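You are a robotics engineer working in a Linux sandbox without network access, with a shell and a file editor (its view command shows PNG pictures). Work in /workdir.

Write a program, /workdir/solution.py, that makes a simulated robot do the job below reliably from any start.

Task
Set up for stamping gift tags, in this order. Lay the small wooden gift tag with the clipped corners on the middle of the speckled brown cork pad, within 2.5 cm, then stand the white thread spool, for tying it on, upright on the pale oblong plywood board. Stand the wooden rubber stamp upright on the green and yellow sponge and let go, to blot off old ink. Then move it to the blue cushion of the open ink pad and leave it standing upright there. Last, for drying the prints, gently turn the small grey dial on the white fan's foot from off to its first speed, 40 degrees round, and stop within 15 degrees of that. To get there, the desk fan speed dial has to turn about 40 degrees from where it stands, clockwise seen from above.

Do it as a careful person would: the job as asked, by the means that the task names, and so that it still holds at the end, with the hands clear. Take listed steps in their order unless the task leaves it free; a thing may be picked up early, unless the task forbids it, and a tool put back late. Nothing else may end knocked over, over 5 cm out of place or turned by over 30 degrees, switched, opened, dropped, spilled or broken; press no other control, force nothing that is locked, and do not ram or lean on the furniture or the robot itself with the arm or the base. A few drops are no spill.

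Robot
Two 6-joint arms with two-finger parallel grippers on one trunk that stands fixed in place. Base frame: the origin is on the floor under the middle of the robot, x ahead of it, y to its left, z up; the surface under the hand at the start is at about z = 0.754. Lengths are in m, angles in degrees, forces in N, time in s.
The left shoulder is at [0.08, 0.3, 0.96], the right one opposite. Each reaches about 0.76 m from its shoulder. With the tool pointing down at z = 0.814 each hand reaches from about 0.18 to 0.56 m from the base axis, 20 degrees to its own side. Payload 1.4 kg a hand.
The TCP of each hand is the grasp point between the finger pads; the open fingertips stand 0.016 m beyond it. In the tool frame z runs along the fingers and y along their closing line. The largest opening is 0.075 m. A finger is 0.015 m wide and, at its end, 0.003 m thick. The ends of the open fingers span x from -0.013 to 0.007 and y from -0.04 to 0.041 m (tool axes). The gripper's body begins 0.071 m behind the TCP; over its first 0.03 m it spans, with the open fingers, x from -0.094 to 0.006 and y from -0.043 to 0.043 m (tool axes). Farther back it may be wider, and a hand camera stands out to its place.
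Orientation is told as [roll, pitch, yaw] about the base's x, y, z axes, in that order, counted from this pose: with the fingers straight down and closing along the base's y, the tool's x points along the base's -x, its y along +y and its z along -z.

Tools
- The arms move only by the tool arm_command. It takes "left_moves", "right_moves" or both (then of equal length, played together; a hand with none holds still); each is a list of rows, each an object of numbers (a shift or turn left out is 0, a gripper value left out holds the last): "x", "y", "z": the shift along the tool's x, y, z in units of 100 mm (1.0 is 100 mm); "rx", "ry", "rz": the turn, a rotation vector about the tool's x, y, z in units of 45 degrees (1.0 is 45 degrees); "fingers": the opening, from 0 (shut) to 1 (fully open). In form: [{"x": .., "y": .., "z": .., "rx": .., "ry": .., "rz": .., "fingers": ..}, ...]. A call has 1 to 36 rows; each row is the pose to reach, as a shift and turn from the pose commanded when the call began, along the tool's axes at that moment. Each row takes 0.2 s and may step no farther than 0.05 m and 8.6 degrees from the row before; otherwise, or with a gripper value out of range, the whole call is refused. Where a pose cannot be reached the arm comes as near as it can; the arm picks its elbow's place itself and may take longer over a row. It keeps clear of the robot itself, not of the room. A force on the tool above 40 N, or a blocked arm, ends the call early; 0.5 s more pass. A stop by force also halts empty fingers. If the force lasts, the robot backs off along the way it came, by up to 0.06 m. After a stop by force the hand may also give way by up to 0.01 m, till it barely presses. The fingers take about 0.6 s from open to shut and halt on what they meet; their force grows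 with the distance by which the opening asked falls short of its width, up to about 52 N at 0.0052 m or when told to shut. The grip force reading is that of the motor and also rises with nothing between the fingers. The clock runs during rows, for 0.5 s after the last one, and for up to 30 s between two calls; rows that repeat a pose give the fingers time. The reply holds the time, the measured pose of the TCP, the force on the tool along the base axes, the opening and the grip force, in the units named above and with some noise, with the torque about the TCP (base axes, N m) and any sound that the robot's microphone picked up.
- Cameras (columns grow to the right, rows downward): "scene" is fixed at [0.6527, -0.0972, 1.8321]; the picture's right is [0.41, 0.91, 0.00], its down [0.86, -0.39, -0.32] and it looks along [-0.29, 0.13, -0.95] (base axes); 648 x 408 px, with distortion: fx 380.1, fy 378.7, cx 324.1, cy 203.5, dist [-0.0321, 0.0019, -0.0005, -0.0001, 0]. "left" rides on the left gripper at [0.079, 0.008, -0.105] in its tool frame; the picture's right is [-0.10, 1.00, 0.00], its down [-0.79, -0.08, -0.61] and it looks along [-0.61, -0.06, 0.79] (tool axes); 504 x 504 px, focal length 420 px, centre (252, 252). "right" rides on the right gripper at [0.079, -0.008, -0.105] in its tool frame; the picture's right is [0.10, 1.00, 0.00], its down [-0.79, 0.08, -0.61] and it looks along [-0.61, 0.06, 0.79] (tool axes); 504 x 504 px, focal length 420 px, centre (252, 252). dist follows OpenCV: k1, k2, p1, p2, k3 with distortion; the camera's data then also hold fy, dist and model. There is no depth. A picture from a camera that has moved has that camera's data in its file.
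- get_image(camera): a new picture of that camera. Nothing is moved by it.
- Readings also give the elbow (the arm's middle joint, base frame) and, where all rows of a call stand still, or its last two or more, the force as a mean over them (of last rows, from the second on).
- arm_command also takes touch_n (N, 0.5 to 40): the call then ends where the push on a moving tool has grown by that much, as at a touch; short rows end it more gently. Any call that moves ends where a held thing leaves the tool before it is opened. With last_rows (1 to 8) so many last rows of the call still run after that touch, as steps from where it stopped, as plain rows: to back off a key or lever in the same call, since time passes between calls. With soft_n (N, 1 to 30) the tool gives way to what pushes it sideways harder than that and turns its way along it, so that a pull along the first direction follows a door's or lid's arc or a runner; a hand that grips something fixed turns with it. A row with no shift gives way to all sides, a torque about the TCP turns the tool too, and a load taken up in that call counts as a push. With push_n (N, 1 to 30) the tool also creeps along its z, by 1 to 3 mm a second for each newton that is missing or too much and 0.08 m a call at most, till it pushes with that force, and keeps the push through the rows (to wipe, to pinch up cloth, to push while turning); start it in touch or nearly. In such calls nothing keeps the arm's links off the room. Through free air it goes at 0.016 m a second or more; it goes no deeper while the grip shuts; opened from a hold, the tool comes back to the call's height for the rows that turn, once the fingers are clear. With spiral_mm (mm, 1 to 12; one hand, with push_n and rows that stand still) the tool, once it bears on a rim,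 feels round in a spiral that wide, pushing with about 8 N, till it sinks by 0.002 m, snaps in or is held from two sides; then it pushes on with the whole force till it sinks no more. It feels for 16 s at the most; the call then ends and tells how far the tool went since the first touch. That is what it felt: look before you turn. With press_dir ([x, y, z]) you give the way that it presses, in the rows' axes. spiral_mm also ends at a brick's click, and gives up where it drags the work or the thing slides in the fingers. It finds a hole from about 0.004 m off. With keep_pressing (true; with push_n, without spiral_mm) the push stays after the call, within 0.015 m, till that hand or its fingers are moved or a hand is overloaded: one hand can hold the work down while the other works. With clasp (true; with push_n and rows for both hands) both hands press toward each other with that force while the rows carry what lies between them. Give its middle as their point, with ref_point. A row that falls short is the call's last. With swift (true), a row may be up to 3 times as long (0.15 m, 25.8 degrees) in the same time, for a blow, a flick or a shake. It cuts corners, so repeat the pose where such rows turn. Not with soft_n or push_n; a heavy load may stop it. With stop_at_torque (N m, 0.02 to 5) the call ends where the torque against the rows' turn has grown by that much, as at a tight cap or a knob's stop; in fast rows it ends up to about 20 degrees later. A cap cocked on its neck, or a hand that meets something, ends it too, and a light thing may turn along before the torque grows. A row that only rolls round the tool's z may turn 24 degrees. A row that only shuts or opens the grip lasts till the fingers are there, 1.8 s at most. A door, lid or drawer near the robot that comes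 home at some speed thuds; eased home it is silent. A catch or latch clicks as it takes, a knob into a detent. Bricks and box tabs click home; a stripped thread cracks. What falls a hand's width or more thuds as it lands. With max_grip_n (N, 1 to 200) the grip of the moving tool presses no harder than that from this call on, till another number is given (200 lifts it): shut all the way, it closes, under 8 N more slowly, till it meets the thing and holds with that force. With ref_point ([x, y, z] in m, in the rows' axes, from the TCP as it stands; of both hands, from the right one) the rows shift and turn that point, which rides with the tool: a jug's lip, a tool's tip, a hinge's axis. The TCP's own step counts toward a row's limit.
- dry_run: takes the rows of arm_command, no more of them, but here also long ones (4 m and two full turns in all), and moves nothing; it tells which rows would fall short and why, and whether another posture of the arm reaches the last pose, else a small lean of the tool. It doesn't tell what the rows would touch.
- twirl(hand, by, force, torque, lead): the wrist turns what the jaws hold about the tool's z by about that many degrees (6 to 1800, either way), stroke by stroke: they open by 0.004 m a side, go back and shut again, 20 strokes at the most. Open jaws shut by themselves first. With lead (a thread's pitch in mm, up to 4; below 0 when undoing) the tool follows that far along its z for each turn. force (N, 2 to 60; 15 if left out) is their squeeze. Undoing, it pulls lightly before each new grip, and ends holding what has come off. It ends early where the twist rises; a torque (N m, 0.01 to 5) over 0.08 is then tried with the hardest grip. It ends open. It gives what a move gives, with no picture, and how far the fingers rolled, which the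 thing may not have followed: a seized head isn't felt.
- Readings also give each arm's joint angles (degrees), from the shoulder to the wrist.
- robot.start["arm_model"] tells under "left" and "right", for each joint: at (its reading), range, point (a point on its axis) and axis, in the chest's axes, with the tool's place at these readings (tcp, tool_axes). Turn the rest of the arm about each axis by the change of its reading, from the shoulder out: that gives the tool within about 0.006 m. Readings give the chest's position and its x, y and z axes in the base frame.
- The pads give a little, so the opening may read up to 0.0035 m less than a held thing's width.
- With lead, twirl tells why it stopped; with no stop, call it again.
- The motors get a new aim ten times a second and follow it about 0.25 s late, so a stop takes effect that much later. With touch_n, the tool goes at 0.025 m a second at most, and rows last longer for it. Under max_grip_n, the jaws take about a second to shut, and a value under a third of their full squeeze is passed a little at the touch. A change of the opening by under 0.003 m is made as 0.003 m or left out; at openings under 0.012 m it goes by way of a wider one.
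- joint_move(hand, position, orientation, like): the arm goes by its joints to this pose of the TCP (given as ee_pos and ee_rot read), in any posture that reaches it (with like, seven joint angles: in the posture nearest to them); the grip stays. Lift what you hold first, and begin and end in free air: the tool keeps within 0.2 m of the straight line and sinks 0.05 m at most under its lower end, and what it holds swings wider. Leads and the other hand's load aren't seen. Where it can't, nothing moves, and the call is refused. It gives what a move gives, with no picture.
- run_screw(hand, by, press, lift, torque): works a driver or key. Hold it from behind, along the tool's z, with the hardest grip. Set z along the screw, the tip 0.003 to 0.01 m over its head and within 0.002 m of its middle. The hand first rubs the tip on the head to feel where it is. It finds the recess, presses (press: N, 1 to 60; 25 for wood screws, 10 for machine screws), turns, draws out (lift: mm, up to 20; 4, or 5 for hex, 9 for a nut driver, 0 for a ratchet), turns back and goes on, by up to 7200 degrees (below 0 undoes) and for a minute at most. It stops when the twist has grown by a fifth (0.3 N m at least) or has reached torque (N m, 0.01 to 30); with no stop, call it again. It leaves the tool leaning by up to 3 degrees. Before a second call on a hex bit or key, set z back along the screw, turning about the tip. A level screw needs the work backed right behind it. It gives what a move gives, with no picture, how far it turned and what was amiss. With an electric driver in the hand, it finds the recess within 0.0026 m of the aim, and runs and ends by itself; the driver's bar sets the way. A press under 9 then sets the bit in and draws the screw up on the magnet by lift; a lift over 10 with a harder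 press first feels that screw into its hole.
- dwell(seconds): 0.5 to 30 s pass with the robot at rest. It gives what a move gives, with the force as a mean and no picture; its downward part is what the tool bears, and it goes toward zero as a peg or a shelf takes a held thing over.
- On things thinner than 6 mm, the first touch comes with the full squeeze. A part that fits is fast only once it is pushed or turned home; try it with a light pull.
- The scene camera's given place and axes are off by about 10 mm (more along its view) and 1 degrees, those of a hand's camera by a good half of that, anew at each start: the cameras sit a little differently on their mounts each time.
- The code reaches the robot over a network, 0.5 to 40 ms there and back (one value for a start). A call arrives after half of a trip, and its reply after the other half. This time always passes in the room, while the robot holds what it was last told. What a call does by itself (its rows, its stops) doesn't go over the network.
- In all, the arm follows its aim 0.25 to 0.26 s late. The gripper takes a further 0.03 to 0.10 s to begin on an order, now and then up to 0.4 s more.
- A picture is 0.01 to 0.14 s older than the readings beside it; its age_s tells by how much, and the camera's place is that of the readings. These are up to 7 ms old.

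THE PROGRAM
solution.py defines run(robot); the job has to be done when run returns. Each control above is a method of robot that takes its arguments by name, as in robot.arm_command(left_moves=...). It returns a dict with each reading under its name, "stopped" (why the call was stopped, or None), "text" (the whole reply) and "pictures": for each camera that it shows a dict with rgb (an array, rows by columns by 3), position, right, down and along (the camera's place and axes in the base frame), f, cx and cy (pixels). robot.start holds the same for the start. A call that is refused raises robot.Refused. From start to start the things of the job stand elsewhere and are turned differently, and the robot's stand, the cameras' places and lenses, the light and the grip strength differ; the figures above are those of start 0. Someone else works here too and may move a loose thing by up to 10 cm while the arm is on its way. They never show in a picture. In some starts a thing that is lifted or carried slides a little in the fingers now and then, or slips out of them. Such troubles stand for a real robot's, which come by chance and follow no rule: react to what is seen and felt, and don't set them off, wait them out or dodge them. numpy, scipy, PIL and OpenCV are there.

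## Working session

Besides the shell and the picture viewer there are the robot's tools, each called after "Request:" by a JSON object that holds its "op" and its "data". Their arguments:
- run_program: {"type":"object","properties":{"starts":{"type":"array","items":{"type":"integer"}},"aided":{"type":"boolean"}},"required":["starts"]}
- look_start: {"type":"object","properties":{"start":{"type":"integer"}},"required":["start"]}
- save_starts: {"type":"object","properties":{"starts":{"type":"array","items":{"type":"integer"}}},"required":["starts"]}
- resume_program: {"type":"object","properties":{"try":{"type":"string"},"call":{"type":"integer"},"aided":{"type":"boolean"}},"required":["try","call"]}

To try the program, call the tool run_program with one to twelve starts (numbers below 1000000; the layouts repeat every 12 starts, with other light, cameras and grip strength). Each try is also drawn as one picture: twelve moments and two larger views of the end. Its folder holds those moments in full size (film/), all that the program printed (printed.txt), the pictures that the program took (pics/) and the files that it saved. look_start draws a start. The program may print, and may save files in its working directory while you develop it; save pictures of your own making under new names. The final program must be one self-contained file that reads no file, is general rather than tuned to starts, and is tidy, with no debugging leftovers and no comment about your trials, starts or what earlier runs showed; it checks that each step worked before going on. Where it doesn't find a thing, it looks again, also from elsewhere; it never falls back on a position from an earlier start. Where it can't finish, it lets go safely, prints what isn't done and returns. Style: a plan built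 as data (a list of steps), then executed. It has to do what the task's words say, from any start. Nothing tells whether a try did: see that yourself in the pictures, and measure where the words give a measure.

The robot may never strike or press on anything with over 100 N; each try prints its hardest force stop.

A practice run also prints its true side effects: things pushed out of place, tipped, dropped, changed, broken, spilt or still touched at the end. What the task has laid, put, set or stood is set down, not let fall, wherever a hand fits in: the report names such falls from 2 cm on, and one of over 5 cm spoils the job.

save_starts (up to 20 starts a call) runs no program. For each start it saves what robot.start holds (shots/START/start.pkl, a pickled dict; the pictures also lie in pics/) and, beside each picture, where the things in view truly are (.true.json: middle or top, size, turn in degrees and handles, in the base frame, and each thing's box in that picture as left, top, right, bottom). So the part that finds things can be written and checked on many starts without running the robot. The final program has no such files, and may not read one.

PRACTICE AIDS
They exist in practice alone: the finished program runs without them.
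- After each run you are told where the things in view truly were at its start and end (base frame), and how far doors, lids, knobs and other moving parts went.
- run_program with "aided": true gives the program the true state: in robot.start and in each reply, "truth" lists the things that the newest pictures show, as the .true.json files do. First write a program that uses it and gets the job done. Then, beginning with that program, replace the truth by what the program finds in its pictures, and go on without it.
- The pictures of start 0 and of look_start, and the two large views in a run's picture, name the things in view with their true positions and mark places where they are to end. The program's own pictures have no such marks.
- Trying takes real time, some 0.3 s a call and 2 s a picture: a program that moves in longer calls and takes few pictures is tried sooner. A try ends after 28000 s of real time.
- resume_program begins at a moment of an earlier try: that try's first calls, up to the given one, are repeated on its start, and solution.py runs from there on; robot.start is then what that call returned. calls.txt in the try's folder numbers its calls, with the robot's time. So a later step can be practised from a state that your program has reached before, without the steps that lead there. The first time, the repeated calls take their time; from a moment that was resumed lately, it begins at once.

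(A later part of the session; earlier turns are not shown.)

View /workdir/v/a.png

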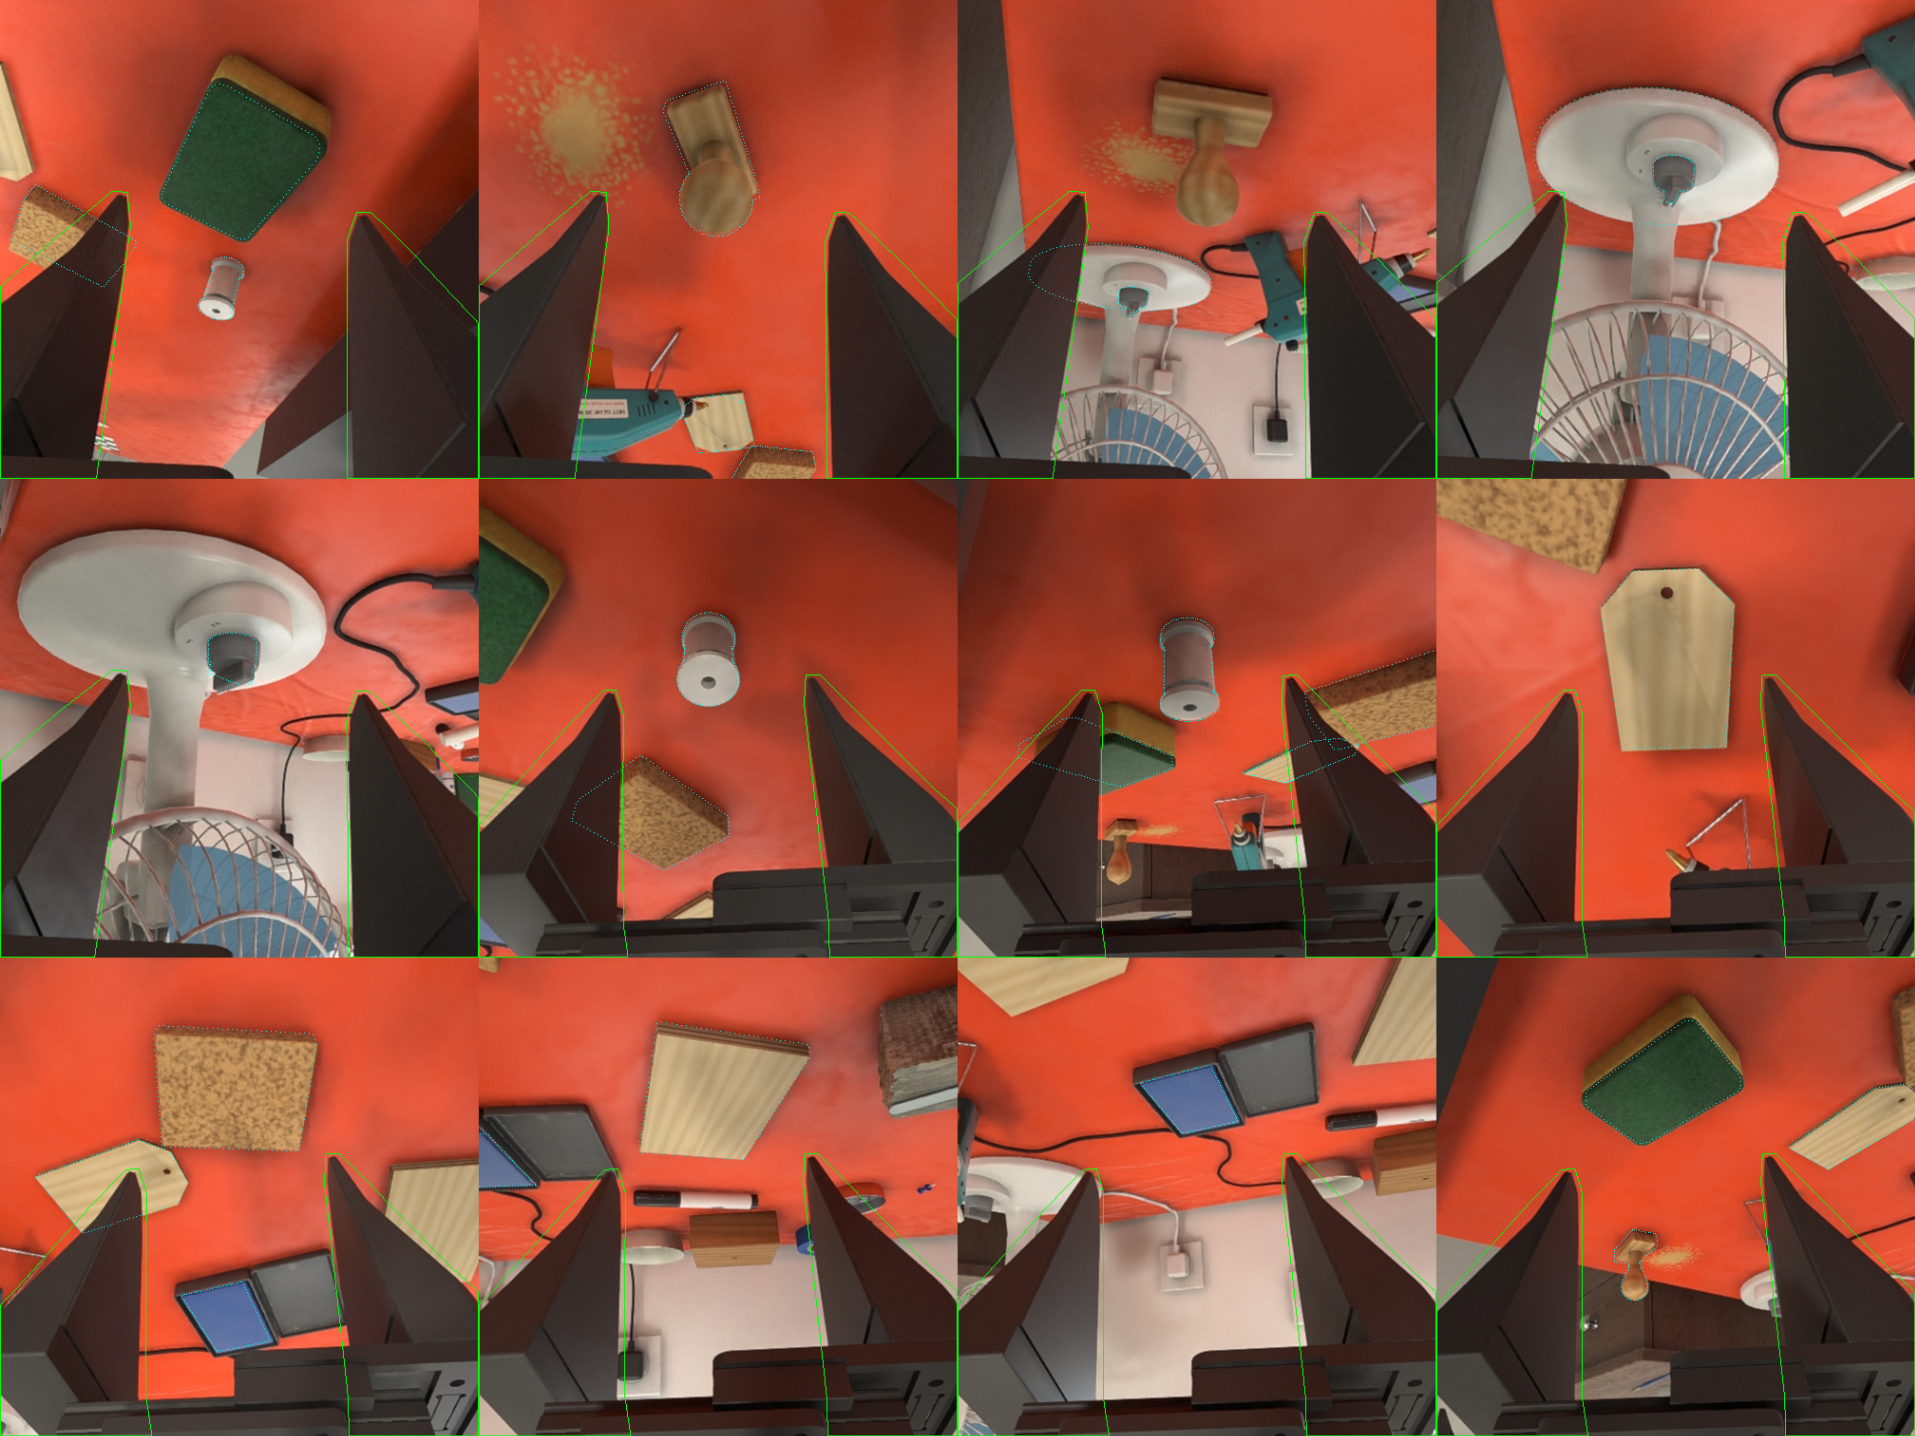

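```bash
cd /workdir; ls; ls src dev runs v; wc -l src/*; cat src/a_geometry.py src/b_kinematics.py
```

```text
dev
pics
runs
shots
solution.py
src
start0
v
dev:
bundle.py
cal1.pkl
cal5.pkl
cal7.pkl
cls.py
col.py
col2.py
common.py
core.py
e1.py
e2.py
e3.py
e4.py
fit.py
lib0.py
mont.py
ortho.py
ov2.pkl
t1.py
t2.py

runs:
002_start1
003_start1
003_start5
003_start7
004_start10
004_start2
004_start8
005_start5

src:
a_geometry.py
b_kinematics.py
c_colours.py
d_world.py

v:
a.png
b.png
cal1.png
cal5.png
cal7.png
h.png
m0.png
m1.png
m2.png
  117 src/a_geometry.py
   56 src/b_kinematics.py
  139 src/c_colours.py
  262 src/d_world.py
  574 total
from dataclasses import dataclass, field

import cv2
import numpy as np
from scipy.spatial.transform import Rotation

DEG = np.pi / 180
UP = np.array([0.0, 0.0, 1.0])


# ---------------------------------------------------------------- geometry

def frame(position=(0, 0, 0), rotation=np.eye(3)):
    pose = np.eye(4)
    pose[:3, :3], pose[:3, 3] = rotation, position
    return pose


def turn(axes, *degrees):
    """Pose that turns about the named fixed axes, in that order."""
    return frame(rotation=Rotation.from_euler(axes, degrees, degrees=True).as_matrix().reshape(3, 3))


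def twist(six):
    """Pose from a shift and a rotation vector."""
    return frame(six[:3], Rotation.from_rotvec(six[3:]).as_matrix())


def untwist(pose):
    return np.r_[pose[:3, 3], Rotation.from_matrix(pose[:3, :3]).as_rotvec()]


def apply(pose, points):
    """Points carried by one pose, or by each of a stack of poses."""
    return points @ np.swapaxes(pose[..., :3, :3], -1, -2) + pose[..., None, :3, 3]


def raised(pose, height):
    return frame(height * UP) @ pose


def heading(vector):
    return np.arctan2(vector[1], vector[0]) / DEG


def wrapped(angle, period=360):
    return (angle + period / 2) % period - period / 2


def aim(position, azimuth, tilt=0.0, roll=0.0):
    """Tool pose: fingers down, then leant by `tilt` so that they point toward `azimuth`."""
    return frame(position) @ turn("zyz", roll, -tilt, azimuth) @ turn("y", 180)


inv = np.linalg.inv
norm = np.linalg.norm


# ---------------------------------------------------------------- shapes

def prism(outline, *heights):
    return np.array([[x, y, z] for x, y in outline for z in heights])


def slab(length, width, *heights, corner=0.0):
    arc = np.linspace(0, np.pi / 2, 5 if corner else 1)
    return prism([(i * (length / 2 - corner + corner * np.cos(a)), j * (width / 2 - corner + corner * np.sin(a)))
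                  for i in (-1, 1) for j in (-1, 1) for a in arc], *heights)


def lathe(*profile):
    """Round body from (radius, height) pairs."""
    around = np.linspace(0, 2 * np.pi, 32, endpoint=False)
    return np.array([[r * np.cos(a), r * np.sin(a), z] for r, z in profile for a in around])


@dataclass(frozen=True)
class Stance:
    """A way in which a thing can rest."""
    period: int             # turn after which it looks the same; 0 if round
    height: float = 0.0     # of the middle of its foot over what it rests on
    lean: float = 0.0
    spin: float = 0.0


@dataclass(eq=False)
class Thing:
    """What a thing looks like. Its frame stands in the middle of its foot, x along its length."""
    name: str
    size: tuple             # length, width, height
    colour: str
    parts: list             # convex parts that show this colour
    stances: tuple          # upright comes first
    backdrops: tuple = ()   # colours, besides the table's, that it may be seen against
    give: float = 0.0003    # how unsure its height and level are


TAG = Thing("gift tag", (.1, .06, .004), "pale",
            [prism([(.05, -.03), (.05, .03), (-.034, .03), (-.05, .014), (-.05, -.014), (-.034, -.03)], .004)],
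            (Stance(360),), ("tan",))
CORK = Thing("cork pad", (.09, .07, .018), "tan", [slab(.09, .07, 0, .018)], (Stance(180),))
BOARD = Thing("plywood board", (.13, .09, .009), "wood", [slab(.13, .09, 0, .009)], (Stance(180),))
SPOOL = Thing("thread spool", (.028, .028, .043), "white",
              [lathe((.014, 0), (.014, .003)), lathe((.012, .003), (.012, .04)), lathe((.014, .04), (.014, .043))],
              (Stance(0), Stance(180, .014, 90)), ("wood", "green", "blue"))
SPONGE = Thing("sponge", (.09, .06, .032), "green", [slab(.09, .06, .025, .032, corner=.007)],
               (Stance(180),), ("wood", "dark"), 0.001)
INK = Thing("ink cushion", (.096, .058, .014), "blue", [slab(.096, .058, .014)], (Stance(180),), ("dark",), 0.003)
STAMP = Thing("rubber stamp", (.062, .032, .078), "wood",
              [slab(.062, .032, .004, .02), lathe((.007, .02), (.007, .04)),
               lathe((.007, .038), (.0135, .052), (.0155, .058), (.016, .063), (.015, .068), (.0125, .0725),
                     (.008, .0765), (.003, .078))],
              (Stance(180), Stance(360, .016, 90), Stance(360, .035, 110, 90)), ("green", "blue", "dark"))
FOOT = Thing("fan's foot", (.22, .22, .036), "white", [lathe((.11, .002), (.11, .012))], (Stance(0),))
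DIAL = Thing("speed dial", (.031, .031, .023), "grey",
             [lathe((.0155, 0), (.0145, .014)), slab(.029, .008, .014, .023)], (Stance(180, .036),), ("light",))
THINGS = (TAG, CORK, BOARD, SPOOL, SPONGE, INK, STAMP, FOOT, DIAL)


# ---------------------------------------------------------------- kinematics

class Chain:
    """One arm's kinematics; every method takes a stack of postures (radians) or poses."""

    def __init__(self, start, hand):
        model = start["arm_model"][hand]
        chest = frame(start["chest position"], np.array(start["chest axes"]).T)
        self.joints = [k for k, (low, high) in enumerate(model["range"]) if high > low]
        self.zero = np.array(model["at"])[self.joints] * DEG
        self.low, self.high = np.array(model["range"])[self.joints].T * DEG
        axes = np.array(model["axis"])[self.joints] @ chest[:3, :3].T
        self.axes = axes / norm(axes, axis=1, keepdims=True)
        self.points = apply(chest, np.array(model["point"])[self.joints])
        self.tool = chest @ frame(model["tcp"], Rotation.from_matrix(np.array(model["tool_axes"]).T).as_matrix())
        self.base = self.points[0]

    def links(self, q):
        """How each link is displaced from the model's posture."""
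        q = np.atleast_2d(q)
        turns = Rotation.from_rotvec(((q - self.zero)[..., None] * self.axes).reshape(-1, 3)).as_matrix()
        links = np.zeros((len(q), 6, 4, 4))
        links[..., :3, :3], links[..., 3, 3] = turns.reshape(-1, 6, 3, 3), 1
        links[..., :3, 3] = self.points - np.einsum("nkij,kj->nki", links[..., :3, :3], self.points)
        for k in range(1, 6):
            links[:, k] = links[:, k - 1] @ links[:, k]
        return links

    def forward(self, q):
        poses = self.links(q)[:, 5] @ self.tool
        return poses if np.ndim(q) == 2 else poses[0]

    def inverse(self, poses):
        """Elbow-up postures for the poses, and how far each stays from the joints' ends (below 0: not reached)."""
        poses = np.reshape(poses, (-1, 4, 4))
        wrist = apply(poses, apply(inv(self.tool), self.points[5:]))[:, 0] - self.base
        azimuth = np.arctan2(wrist[:, 1], wrist[:, 0])
        spin = np.arctan2(poses[:, 1, 1], poses[:, 0, 1]) - np.pi / 2 - azimuth
        q = np.tile(np.radians([0.0, 30, 90, 40, 90, 0]), (len(poses), 1))
        q[:, 0] = azimuth * np.sign(self.axes[0, 2])
        q[:, 5] = wrapped(spin, 2 * np.pi) * np.sign(self.axes[5, 2])
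        for _ in range(25):
            links = self.links(q)
            tool = links[:, 5] @ self.tool
            axes = np.einsum("nkij,kj->nki", links[..., :3, :3], self.axes)
            points = np.einsum("nkij,kj->nki", links[..., :3, :3], self.points) + links[..., :3, 3]
            miss = np.c_[poses[:, :3, 3] - tool[:, :3, 3],
                         0.2 * Rotation.from_matrix(poses[:, :3, :3] @ np.swapaxes(tool[:, :3, :3], 1, 2)).as_rotvec()]
            jacobian = np.concatenate([np.cross(axes, tool[:, None, :3, 3] - points), 0.2 * axes], axis=2)
            step = np.linalg.solve(jacobian @ np.swapaxes(jacobian, 1, 2) + 1e-5 * np.eye(6),
                                   jacobian @ miss[..., None])[..., 0]
            q = np.clip(q + step / np.maximum(1, np.abs(step).max(axis=1, keepdims=True) / 0.4), self.low, self.high)
        room = np.minimum(q - self.low, self.high - q).min(axis=1) / DEG
        return q, np.where(norm(miss, axis=1) < 3e-4, room, -1.0)
```

```bash
cd /workdir; cat src/c_colours.py src/d_world.py
```

```text
# ---------------------------------------------------------------- pictures

def colour_masks(rgb):
    """The picture, balanced on the table's orange, and a mask for each material."""
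    image = cv2.GaussianBlur(rgb.astype(np.float32), (0, 0), 0.8)
    glare = image[..., 0] > 245
    orange = (image[..., 1] < 0.5 * image[..., 0]) & (image[..., 0] > 110)
    if orange.mean() > 0.02:
        gain = np.array([220, 86, 58]) / np.median(image[orange], axis=0)
        image *= np.sqrt(gain * gain[0]).astype(np.float32)
    r, g, b = np.moveaxis(image + 1, 2, 0)
    green = (g > 1.15 * r) & (g > 1.1 * b)
    blue = (b > 1.25 * r) & (b > 1.12 * g) & (b > 80)
    dark = (np.maximum(r, np.maximum(g, b)) < 85) & ~green & ~blue
    table = ((g - 0.5 * b < 0.34 * r) | glare) & (g < 0.62 * r) & ~dark
    warm = ~table & ~dark & (g < 1.08 * r)
    wood = warm & (b < 0.86 * g)
    pale = wood & (g + b > 1.41 * r) & (r > 125)
    neutral = warm & ~wood & (b < 1.2 * r)
    grey = (neutral | dark) & (g < 0.72 * cv2.morphologyEx(g, cv2.MORPH_CLOSE, np.ones((1, 121), np.uint8)))
    return image, {"table": table, "dark": dark, "wood": wood, "pale": pale, "tan": wood & ~pale, "green": green,
                   "blue": blue, "white": neutral & (r > 100), "grey": grey, "light": ~grey & ~dark}


@dataclass(eq=False)
class View:
    """One picture, with the readings that it was taken at."""
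    camera: str
    lens: dict
    posture: np.ndarray = None
    reading: np.ndarray = None
    gap: float = 0.0

    def __post_init__(self):
        self.image, self.masks = colour_masks(self.lens["rgb"])
        self.hidden = np.zeros(self.image.shape[:2], np.uint8)
        self.focal = np.array([self.lens["f"], self.lens.get("fy", self.lens["f"])])
        self.middle = np.array([self.lens["cx"], self.lens["cy"]]) - 0.5
        self.radial = np.asarray(self.lens.get("dist", (0, 0)))[:2]

    def stretch(self, flat):
        r2 = np.minimum((flat ** 2).sum(axis=-1, keepdims=True), 2.0)
        return 1 + self.radial[0] * r2 + self.radial[1] * r2 ** 2

    def project(self, points):
        """Pixels of points that are given in the camera's frame."""
        flat = points[..., :2] / np.maximum(points[..., 2:], 0.01)
        return flat * self.stretch(flat) * self.focal + self.middle

    def on_level(self, eye, pixels, height):
        """Where the pixels' rays from the camera pose `eye` come down to a height."""
        seen = flat = (np.asarray(pixels) - self.middle) / self.focal
        for _ in range(3):
            flat = seen / self.stretch(flat)
        rays = np.concatenate([flat, np.ones_like(flat[..., :1])], axis=-1) @ eye[:3, :3].T
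        return eye[:3, 3] + rays * (height - eye[2, 3]) / np.minimum(rays[..., 2:], -1e-3)

    def paint(self, canvas, parts, scale=1.0, corner=(0, 0)):
        """Fills the outlines of convex parts that are given in the camera's frame."""
        for part in parts:
            pixels = (self.project(part) - corner + 0.5) * scale - 0.5
            cv2.fillConvexPoly(canvas, cv2.convexHull(np.int32(np.round(16 * pixels))), 1, shift=4)
        return canvas

    def evidence(self, thing):
        """+1 where a pixel has the thing's colour, -1 where it shows a backdrop, 0 where it tells nothing."""
        backdrop = np.any([self.masks[colour] for colour in ("table", *thing.backdrops)], axis=0)
        return np.where(self.hidden, 0, np.where(self.masks[thing.colour], 1, -1 * backdrop)).astype(np.float32)


def sample(image, pixels):
    return cv2.remap(image, pixels.astype(np.float32), None, cv2.INTER_LINEAR)


def match(view, evidence, thing, placed, box):
    """Slides the thing's outline (`placed`: its pose in the camera's frame) over a box of the picture.

    Gives the best score (1 at most) and the shift in pixels that it takes."""
    parts = [apply(placed, part) for part in thing.parts]
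    pixels = view.project(np.vstack(parts))
    extent = np.ptp(pixels, axis=0)
    scale = min(1.0, 40 / np.sqrt(extent.prod()))
    corner, span = pixels.min(axis=0) - 5 / scale, np.int32(extent * scale) + 11
    inside = view.paint(np.zeros(span[::-1], np.uint8), parts, scale, corner)
    ring = cv2.dilate(inside, np.ones((9, 9), np.uint8)) - cv2.dilate(inside, np.ones((3, 3), np.uint8))
    weights = np.float32(inside / inside.sum() - ring / ring.sum()) / 2
    origin = box[:2] - span / scale / 2
    patch = cv2.warpAffine(evidence, np.c_[np.eye(2) * scale, (0.5 - origin) * scale - 0.5],
                           tuple(np.int32(box[2:] * scale) + span + 1))
    told = cv2.matchTemplate(np.abs(patch), np.abs(weights), cv2.TM_CCORR)
    scores = cv2.matchTemplate(patch, weights, cv2.TM_CCORR) / np.maximum(told, 0.3 + 0.6 * told)
    _, score, _, where = cv2.minMaxLoc(scores)
    return score, origin + np.array(where) / scale - corner


def outline(view, thing, placed):
    """Points along the thing's outline: where they lie on the thing, their pixels and outward normals."""
    hulls = [(part, view.project(apply(placed, part))) for part in thing.parts]
    orders = [cv2.convexHull(np.float32(pixels), returnPoints=False)[:, 0] for _, pixels in hulls]
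    found = []
    for (part, pixels), order in zip(hulls, orders):
        loop = np.r_[order, order[0]]
        sides = np.diff(pixels[loop], axis=0)
        run = np.r_[0, np.cumsum(norm(sides, axis=1))]
        stops = np.arange(1, run[-1], max(2.5, run[-1] / 110))
        side = np.searchsorted(run, stops) - 1
        points = np.column_stack([np.interp(stops, run, part[loop, k]) for k in range(3)])
        at = view.project(apply(placed, points))
        normals = sides[side][:, ::-1] * [1, -1] / norm(sides[side], axis=1, keepdims=True)
        others = [np.float32(p[o]) for (_, p), o in zip(hulls, orders) if p is not pixels]
        free = [all(cv2.pointPolygonTest(other, tuple(spot), False) < 0 for other in others)
                for spot in at + 2.5 * normals]
        found.append(np.c_[points, at, normals][np.array(free, bool)])
    found = np.vstack(found)
    return found[:, :3], found[:, 3:5], found[:, 5:]


def edges(view, evidence, thing, placed, reach):
    """Seeks the thing's real edge within `reach` pixels of its expected outline.

    Gives points on the thing, the edge's pixels, its normals, and how many points could have been told."""
    points, pixels, normals = outline(view, thing, placed)
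    steps = np.arange(-reach - 4, reach + 4.1, 0.5)
    lines = pixels[:, None] + steps[:, None] * normals[:, None]
    strips = np.lib.stride_tricks.sliding_window_view(sample(evidence, lines), 17, axis=1)
    inner, outer = strips[..., :7].mean(axis=2), strips[..., 10:].mean(axis=2)
    jump = inner - outer + 0.3 * (strips[..., 6] - strips[..., 10])
    best = np.argmax(jump - 0.4 * np.abs(steps[8:-8]) / reach, axis=1)
    rows = np.arange(len(best))
    colours = np.lib.stride_tricks.sliding_window_view(sample(view.image, lines), 17, axis=1)[rows, best, :, 3:-3]
    contrast = colours[..., 0] - colours[..., -1]
    share = np.einsum("ncs,nc->ns", colours - colours[..., -1:], contrast) / (1 + (contrast ** 2).sum(axis=1))[:, None]
    shift = steps[best + 3] + 0.5 * (np.clip(share, 0, 1).sum(axis=1) - 0.5)
    good = (inner[rows, best] > 0.45) & (outer[rows, best] < -0.3)
    here = strips[:, strips.shape[1] // 2]
    telling = good | ((np.abs(here[:, :4]).mean(axis=1) > 0.7) & (np.abs(here[:, -4:]).mean(axis=1) > 0.7))
    return points[good], (pixels + shift[:, None] * normals)[good], normals[good], telling.sum(), len(points)


# ---------------------------------------------------------------- what is believed

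HANDS = ("left", "right")
TABLE = 0.757
FINGERTIP = np.array([0.004, 0.0012, 0.016])    # the corner that the camera sees, from the pad's face
FINGER = [np.array([[x, y, z] for z, xs, thick in layers for x in xs for y in (0, thick)]) for layers in (
    ((.016, (-.008, .004), .003), (-.01, (-.028, .007), .009)),
    ((-.01, (-.028, .007), .009), (-.045, (-.056, .007), .02)),
    ((-.045, (-.056, .007), .02), (-.066, (-.098, .007), .029)))]
PALM = prism([(x, y) for x in (-.098, .01) for y in (-.07, .07)], -.064, -.1)


def finger_parts(gap):
    return [(part + [0, gap / 2, 0]) * [1, side, 1] for side in (-1, 1) for part in FINGER]


class Belief:
    """Mean and covariance of named groups of unknowns (an iterated Kalman filter)."""

    def __init__(self):
        self.slots, self.mean, self.cov = {}, np.zeros(0), np.zeros((0, 0))

    def reset(self, name, mean, sigma):
        if name not in self.slots:
            self.slots[name] = np.arange(len(mean)) + len(self.mean)
            self.mean, self.cov = np.r_[self.mean, mean], np.pad(self.cov, (0, len(mean)))
        slot = self.slots[name]
        self.cov[slot], self.cov[:, slot] = 0, 0
        self.mean[slot], self.cov[slot, slot] = mean, np.square(sigma)

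    def __getitem__(self, name):
        return self.mean[self.slots[name]]

    def copy(self):
        twin = Belief()
        twin.slots, twin.mean, twin.cov = dict(self.slots), self.mean.copy(), self.cov.copy()
        return twin

    def updated(self, names, misfit, sigma, guess=None):
        """The belief after a measurement, and how much of a surprise that was (chi squared)."""
        slot = np.concatenate([self.slots[name] for name in names])
        prior, spread = self.mean[slot], self.cov[np.ix_(slot, slot)]
        stiffness, after = inv(spread), self.copy()
        if guess is not None:
            after.mean[slot] = guess.mean[slot]
        for _ in range(4):
            error = misfit(after) / sigma
            jacobian = np.empty((len(error), len(slot)))
            for column, index in enumerate(slot):
                after.mean[index] += 1e-6
                jacobian[:, column] = (misfit(after) / sigma - error) / 1e-6
                after.mean[index] -= 1e-6
            usual = max(3 * np.median(np.abs(error)), 1e-3)
            weighted = jacobian.T / (1 + (error / usual) ** 2 * (len(error) > 8))
            posterior = inv(stiffness + weighted @ jacobian)
            after.mean[slot] += posterior @ (stiffness @ (prior - after.mean[slot]) - weighted @ error)
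        change, gain = after.mean[slot] - prior, self.cov[:, slot] @ stiffness
        after.mean = self.mean + gain @ change
        after.cov = self.cov + gain @ (posterior - spread) @ gain.T
        after.cov = (after.cov + after.cov.T) / 2
        return after, change @ stiffness @ change


def resting(state):
    """Pose from x, y, height over the table, yaw, two leans and the spin about the thing's own axis."""
    lean = Rotation.from_euler("ZYX", state[3:6]).as_matrix()
    cos, sin = np.cos(state[6]), np.sin(state[6])
    return frame(state[:3], lean @ [[cos, -sin, 0], [sin, cos, 0], [0, 0, 1]])


def lens_pose(picture):
    axes = np.column_stack([picture["right"], picture["down"], picture["along"]])
    return frame(picture["position"], Rotation.from_matrix(axes).as_matrix())


def read_pose(reply, hand):
    return frame(reply[hand + "_ee_pos"]) @ turn("xyz", *reply[hand + "_ee_rot"]) @ turn("y", 180)


class World:
    """Where things are, and how the arms and cameras differ from their readings; every look refines both."""

    def __init__(self, start):
        self.chains = {hand: Chain(start, hand) for hand in HANDS}
        self.mounts = {hand: inv(read_pose(start, hand)) @ lens_pose(start["pictures"][hand]) for hand in HANDS}
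        self.mounts["scene"] = lens_pose(start["pictures"]["scene"])
        self.known = set()
        self.belief = Belief()
        for thing in THINGS:
            self.belief.reset(thing, np.zeros(7), np.ones(7))
        self.belief.reset("blur", [0.0], [1.0])
        self.belief.reset("play", np.zeros(6), np.ones(6))
        self.belief.reset("table", [TABLE], [0.005])
        self.belief.reset("scene", np.zeros(6), np.r_[0.012, 0.012, 0.025, [1.2 * DEG] * 3])
        for hand in HANDS:
            self.belief.reset(hand, np.zeros(6), np.r_[0.005, 0.005, 0.012, [0.7 * DEG] * 3])
            self.belief.reset(hand + " joints", np.zeros(6), np.array([1, 1, 1, 2.5, 2, 2]) * DEG)

    @property
    def table(self):
        return self.belief["table"][0]

    def tool(self, hand, posture, reading, belief=None):
        """The tool's true pose at a reading."""
        read, true = self.chains[hand].forward(np.array([posture, posture + (belief or self.belief)[hand + " joints"]]))
        return true @ inv(read) @ reading

    def eye(self, view, belief=None):
        belief = belief or self.belief
        mount = self.mounts[view.camera] @ twist(belief[view.camera])
        if view.camera == "scene":
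            return mount
        return self.tool(view.camera, view.posture, view.reading, belief) @ twist(belief["play"]) @ mount

    def knows(self, thing):
        return thing in self.known

    def pose(self, thing, belief=None):
        belief = belief or self.belief
        return raised(resting(belief[thing]), belief["table"][0])

    def support(self, thing, spot, margin=0.004):
        """The known thing that `thing` would rest on at a spot, or None for the table."""
        for other in (SPONGE, CORK, INK, BOARD):
            if thing in (TAG, SPOOL, STAMP) and self.knows(other):
                if np.all(np.abs(apply(inv(self.pose(other)), spot[None])[0, :2]) < np.array(other.size[:2]) / 2 + margin):
                    return other
        return None

    def level(self, support):
        """Height of a support's top over the table."""
        return 0.0 if support is None else self.belief[support][2] + support.size[2]

    def candidates(self, view, thing, stances, near, within):
        """Places where the picture may show the thing, best first, as (score, stance, state)."""
        eye, evidence = self.eye(view), view.evidence(thing)
        middle = np.vstack(thing.parts).mean(axis=0, keepdims=True)
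        height = self.table + thing.stances[0].height + middle[0, 2]

        def attempt(stance, yaw, level, pixel, box):
            state = np.array([0, 0, level + stance.height, yaw * DEG, 0, stance.lean * DEG, stance.spin * DEG])
            offset = apply(resting(state), middle)[0] + self.table * UP
            state[:2] = (view.on_level(eye, pixel, offset[2]) - offset)[:2]
            score, shift = match(view, evidence, thing, inv(eye) @ raised(resting(state), self.table), box)
            state[:2] = (view.on_level(eye, pixel + shift, offset[2]) - offset)[:2]
            return score, stance, state, pixel + shift

        rows, columns = np.nonzero(cv2.morphologyEx(np.uint8(evidence > 0), cv2.MORPH_OPEN, np.ones((3, 3))))
        spots = view.on_level(eye, np.c_[columns, rows], height)
        wanted = norm(spots[:, :2] - near[:2], axis=1) < within + thing.size[0] / 2
        mask = np.zeros(evidence.shape, np.uint8)
        mask[rows[wanted], columns[wanted]] = 1
        _, _, boxes, centres = cv2.connectedComponentsWithStats(mask)
        found = []
        for box, centre in zip(boxes[1:], centres[1:]):
            spot = view.on_level(eye, centre, height)
            expected = view.project(apply(inv(eye), np.vstack(thing.parts) - middle + spot))
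            if box[4] < 0.2 * cv2.contourArea(cv2.convexHull(np.float32(expected))):
                continue
            supports = {self.support(thing, view.on_level(eye, centre, height + rise), 0.02) for rise in (0, 0.03)}
            for support in supports | {None}:
                level = self.level(support)
                for stance in stances:
                    _, _, state, pixel = max((attempt(stance, yaw, level, centre, box[:4])
                                              for yaw in range(0, stance.period or 1, 15)), key=lambda a: a[0])
                    yaws = state[3] / DEG + np.array([0, -6, 6, -12, 12] if stance.period else [0])
                    score, _, state, _ = max((attempt(stance, yaw, level, pixel, np.r_[pixel - 10, 20, 20])
                                              for yaw in yaws), key=lambda a: a[0])
                    under = self.support(thing, apply(resting(state), middle)[0])
                    if score > 0.55 and under is support:
                        found.append((score, stance, state))
        return sorted(found, key=lambda a: -a[0])

    def measure(self, view, thing, stance, state):
        """Fits the thing's outline from a rough state. Gives (quality, belief, misfit, sigma), or None."""
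        evidence, before = view.evidence(thing), self.belief.copy()
        give = thing.give if state[2] - stance.height < 0.002 else 0.002
        before.reset(thing, state, [0.05, 0.05, give, 1.0 if stance.period else 1e-3,
                                    give / thing.size[0], give / thing.size[0] + 0.1 * bool(stance.lean), 1e-3])
        after = before
        per_mm = 0.001 * view.focal[0] / norm(self.pose(thing, before)[:3, 3] - self.eye(view)[:3, 3])
        for belief in (before, self.belief):
            belief.reset("blur", [0.0], [0.3 + 0.25 * per_mm])
        for reach in (round(2 + 3 * per_mm), round(2 + per_mm), 2):
            points, pixels, normals, telling, total = edges(
                view, evidence, thing, inv(self.eye(view, after)) @ self.pose(thing, after), reach)
            if len(points) < max(8, 0.3 * total):
                return None

            def misfit(belief):
                seen = view.project(apply(inv(self.eye(view, belief)) @ self.pose(thing, belief), points))
                return ((seen - pixels) * normals).sum(axis=1) + belief["blur"]

            sigma = (0.4 + 0.15 * per_mm) * np.sqrt(max(1, len(points) / 14))
            after, surprise = before.updated(self.unknowns(view, thing), misfit, sigma, after)
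        inliers = (np.abs(misfit(after)) < 0.7 + 0.5 * per_mm).sum()
        quality = inliers / max(telling, 0.5 * total) - surprise / 150
        return quality, after, misfit, sigma

    @staticmethod
    def unknowns(view, thing):
        arm = [view.camera + " joints", "play"] if view.camera in HANDS else []
        return [view.camera, *arm, "table", "blur", thing]

    def see(self, view, thing, near, within, stances=None):
        """Seeks a thing within some distance of a spot. If it is there, takes that in and says True."""
        fits = []
        for score, stance, state in self.candidates(view, thing, stances or thing.stances[:1], near, within)[:3]:
            if self.knows(thing) and stance.period:
                known = self.belief[thing][3]
                state[3] = known + wrapped(state[3] - known, stance.period * DEG)
            fit = self.measure(view, thing, stance, state)
            if fit and fit[0] > 0.6:
                fits.append((score + fit[0], *fit[1:]))
        if not fits:
            return False
        _, afresh, misfit, sigma = max(fits, key=lambda fit: fit[0])
        if self.knows(thing):
            unmoved, surprise = self.belief.updated(self.unknowns(view, thing), misfit, sigma, afresh)
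            if surprise < 30:
                afresh = unmoved
        self.belief = afresh
        self.known.add(thing)
        return True

    def admit(self, view):
        """Takes in a new picture: allows for the arm's play, finds the fingertips and masks the hand."""
        if view.camera == "scene":
            return
        self.belief.reset("play", np.zeros(6), np.r_[[0.0004] * 3, [0.15 * DEG] * 3])
        corners = np.array([(FINGERTIP + [0, view.gap / 2, 0]) * [1, side, 1] for side in (-1, 1)])

        def in_camera(points, belief):
            return apply(inv(self.mounts[view.camera] @ twist(belief[view.camera])), points)

        tips = [fingertip(view, pixel) for pixel in view.project(in_camera(corners, self.belief))]
        if view.gap > 0.07 and all(tip is not None for tip in tips):
            after, surprise = self.belief.updated(
                [view.camera], lambda belief: (view.project(in_camera(corners, belief)) - tips).ravel(), 1.0)
            if surprise < 25:
                self.belief = after
        view.paint(view.hidden, [in_camera(part, self.belief) for part in finger_parts(view.gap)])
        view.hidden = cv2.dilate(view.hidden, np.ones((7, 7), np.uint8))


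def fingertip(view, expected):
    """Pixel of a fingertip that stands clear against the table near where it is expected, or None."""
    column, row = np.int32(expected) - 45
    window = np.s_[row:row + 110, column:column + 90]
    count, labels = cv2.connectedComponents(np.uint8(view.image[window][..., 0] < 125))
    label = np.bincount(labels[-1], minlength=2)[1:].argmax() + 1
    finger = labels == label
    top = np.argmax(finger.sum(axis=1) >= 3)
    widths = finger.sum(axis=1)
    if count < 2 or not 5 < top < 85 or not 4 <= widths[top + 3] <= 16 or not 13 <= widths[top + 20] <= 36:
        return None
    middle = np.nonzero(finger[top + 1:top + 4])[1].mean()
    red = view.image[window][top - 4:top + 4, max(0, round(middle) - 1):round(middle) + 2, 0].mean(axis=1)
    edge = top - 4.5 + np.clip((red - red[-1]) / (red[0] - red[-1] + 1e-6), 0, 1).sum()
    return np.array([column + middle, row + edge])
```

```bash
cd /workdir; cat dev/common.py dev/core.py dev/t2.py dev/lib0.py dev/mont.py
```

```text
import pickle,json,numpy as np,cv2
from scipy.spatial.transform import Rotation as Rot
np.set_printoptions(precision=4,suppress=True,linewidth=170)
R0=np.diag([-1.,1,-1])
def rot(rpy): return Rot.from_euler('xyz',rpy,degrees=True).as_matrix()@R0
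def load(s): return pickle.load(open(f'/workdir/shots/{s}/start.pkl','rb'))
def truth(s):
    T={}
    for c in ['scene','left','right']:
        for t in json.load(open(f'/workdir/shots/{s}/pics/000_{c}.true.json'))['things']: T.setdefault(t['name'],t)
    return T
from common import *
from mont import mont
import glob,time
for f in sorted(glob.glob('/workdir/src/[a-d]_*.py')): exec(compile(open(f).read(),f,'exec'))
NAMES={TAG:'plywood gift tag',CORK:'cork pad',BOARD:'plywood base board',SPOOL:'thread spool',SPONGE:'sponge',INK:'ink',STAMP:'rubber stamp',FOOT:'desk fan',DIAL:'desk fan speed dial'}
def tpose(T,th):
    t=T.get(NAMES[th])
    if t is None: return None
    c=t.get('centre',t.get('top')); yaw=t.get('yaw',0)
    if th is SPONGE:
        k=np.array(t['corners']); e=[k[1]-k[0],k[2]-k[1]]; yaw=heading(max(e,key=lambda v:norm(v[:2])))
    return np.array([c[0],c[1],yaw])
def mkview(w,cam,pic,st):
    if cam=='scene': v=View(cam,pic)
    else: v=View(cam,pic,np.radians(st[cam+'_joint angles'])[w.chains[cam].joints],read_pose(st,cam),st[cam+'_finger_gap'])
    w.admit(v); return v
def overlay(w,v,things,z=1):
    im=cv2.resize(v.lens['rgb'][...,::-1],None,fx=z,fy=z,interpolation=cv2.INTER_CUBIC)
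    for th in things:
        pl=inv(w.eye(v))@w.pose(th)
        if pl[2,3]<0.05: continue
        for p in outline(v,th,pl)[1]: cv2.circle(im,tuple(np.int32(np.clip((p+.5)*z-.5,-1e4,1e4))),0 if z==1 else 1,(255,255,0),-1)
    cs,_=cv2.findContours(v.hidden,cv2.RETR_LIST,cv2.CHAIN_APPROX_NONE)
    cv2.drawContours(im,[np.int32(c*z) for c in cs],-1,(0,255,0))
    return im
from core import *
import sys
for s in map(int,sys.argv[1:]):
    st,log=pickle.load(open(f'../runs/004_start{s}/log.pkl','rb')); st['pictures']=load(s)['pictures']
    T={t['name']:t for t in st['truth']}; w=World(st); ims=[]
    for i,d in enumerate(log):
        t0=time.time(); v=mkview(w,d['cam'],d['pic'],d['state']); seen=[]
        for th in THINGS:
            if d['cam']=='scene':
                ok=th not in(FOOT,DIAL) and w.see(v,th,np.array([0.45,0.05]),0.45)
            else:
                ok=w.see(v,th,tpose(T,th)[:2],0.05)
            if ok: seen.append(th)
        print(i,d['cam'][0],' '.join(f"{th.name.split()[-1]}:{(w.pose(th)[0,3]-tpose(T,th)[0])*1000:.0f},{(w.pose(th)[1,3]-tpose(T,th)[1])*1000:.0f},{wrapped(w.belief[th][3]/DEG-tpose(T,th)[2],180)*bool(th.stances[0].period):.0f}" for th in seen),f'{time.time()-t0:.1f}s')
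        ims.append(overlay(w,v,seen))
    for k in ('left joints','right joints'): print(k,w.belief[k]/DEG)
    for k in ('left','right','scene'): print(k,w.belief[k][:3]*1000,w.belief[k][3:]/DEG)
    print(w.table)
    pickle.dump(ims,open(f'ov{s}.pkl','wb'))
    mont([ims[i] for i in (6,9,11,14,15,24,25,27,28,29,30,32)],'../v/a.png',4,0.95)
import pickle, time
import numpy as np
from scipy.spatial.transform import Rotation as Rot
np.set_printoptions(precision=4,suppress=True,linewidth=170)
R0=np.diag([-1.,1,-1])
def rot(rpy): return Rot.from_euler('xyz',rpy,degrees=True).as_matrix()@R0
def rpy(R): return Rot.from_matrix(R@R0).as_euler('xyz',degrees=True)
def aim(yaw,tilt=0,roll=0):
    return Rot.from_euler('z',yaw,degrees=True).as_matrix()@Rot.from_euler('y',-tilt,degrees=True).as_matrix()@Rot.from_euler('z',roll,degrees=True).as_matrix()@R0
class X:
    def __init__(s,robot):
        s.r=robot; s.last=robot.start; s.log=[]
    def pose(s,h): return np.array(s.last[h+'_ee_pos']),rot(s.last[h+'_ee_rot'])
    def go(s,h,p,R=None,fingers=None,step=0.03,hold=1,**kw):
        p0,Q=s.pose(h)
        if R is None: R=Q
        d=Q.T@(np.array(p)-p0); w=Rot.from_matrix(Q.T@R).as_rotvec(degrees=True)
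        n=int(max(1,np.ceil(np.linalg.norm(d)/step),np.ceil(np.linalg.norm(w)/7)))
        rows=[]
        for k in list(range(1,n+1))+[n]*hold:
            a=k/n
            r=dict(zip(['x','y','z','rx','ry','rz'],map(float,[*(a*d*10),*(a*w/45)])))
            if fingers is not None: r['fingers']=fingers
            rows.append(r)
        s.last=s.r.arm_command(**{h+'_moves':rows},**kw)
        return s.last
    def snap(s,cam,tag=''):
        r=s.r.get_image(camera=cam)
        d={k:v for k,v in r.items() if k!='pictures'}
        d['pic']=dict(r['pictures'][cam]); d['cam']=cam; d['tag']=tag
        d['state']={k:v for k,v in s.last.items() if k not in('pictures','arm_model')}
        s.log.append(d)
        return d
    def save(s):
        st={k:v for k,v in s.r.start.items() if k!='pictures'}
        pickle.dump((st,s.log),open('log.pkl','wb'))
import sys,cv2,numpy as np
def mont(ims,out,cols=4,scale=1.0):
    ims=[cv2.imread(i) if isinstance(i,str) else i for i in ims]
    h=max(i.shape[0] for i in ims); w=max(i.shape[1] for i in ims)
    ims=[np.pad(i,((0,h-i.shape[0]),(0,w-i.shape[1]),(0,0))) for i in ims]
    cols=min(cols,len(ims))
    while len(ims)%cols: ims.append(np.zeros_like(ims[0]))
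    m=np.vstack([np.hstack(ims[i:i+cols]) for i in range(0,len(ims),cols)])
    if scale!=1: m=cv2.resize(m,None,fx=scale,fy=scale,interpolation=cv2.INTER_AREA if scale<1 else cv2.INTER_CUBIC)
    cv2.imwrite(out,m)
if __name__=='__main__':
    mont(sys.argv[4:],sys.argv[1],int(sys.argv[2]),float(sys.argv[3]))
```

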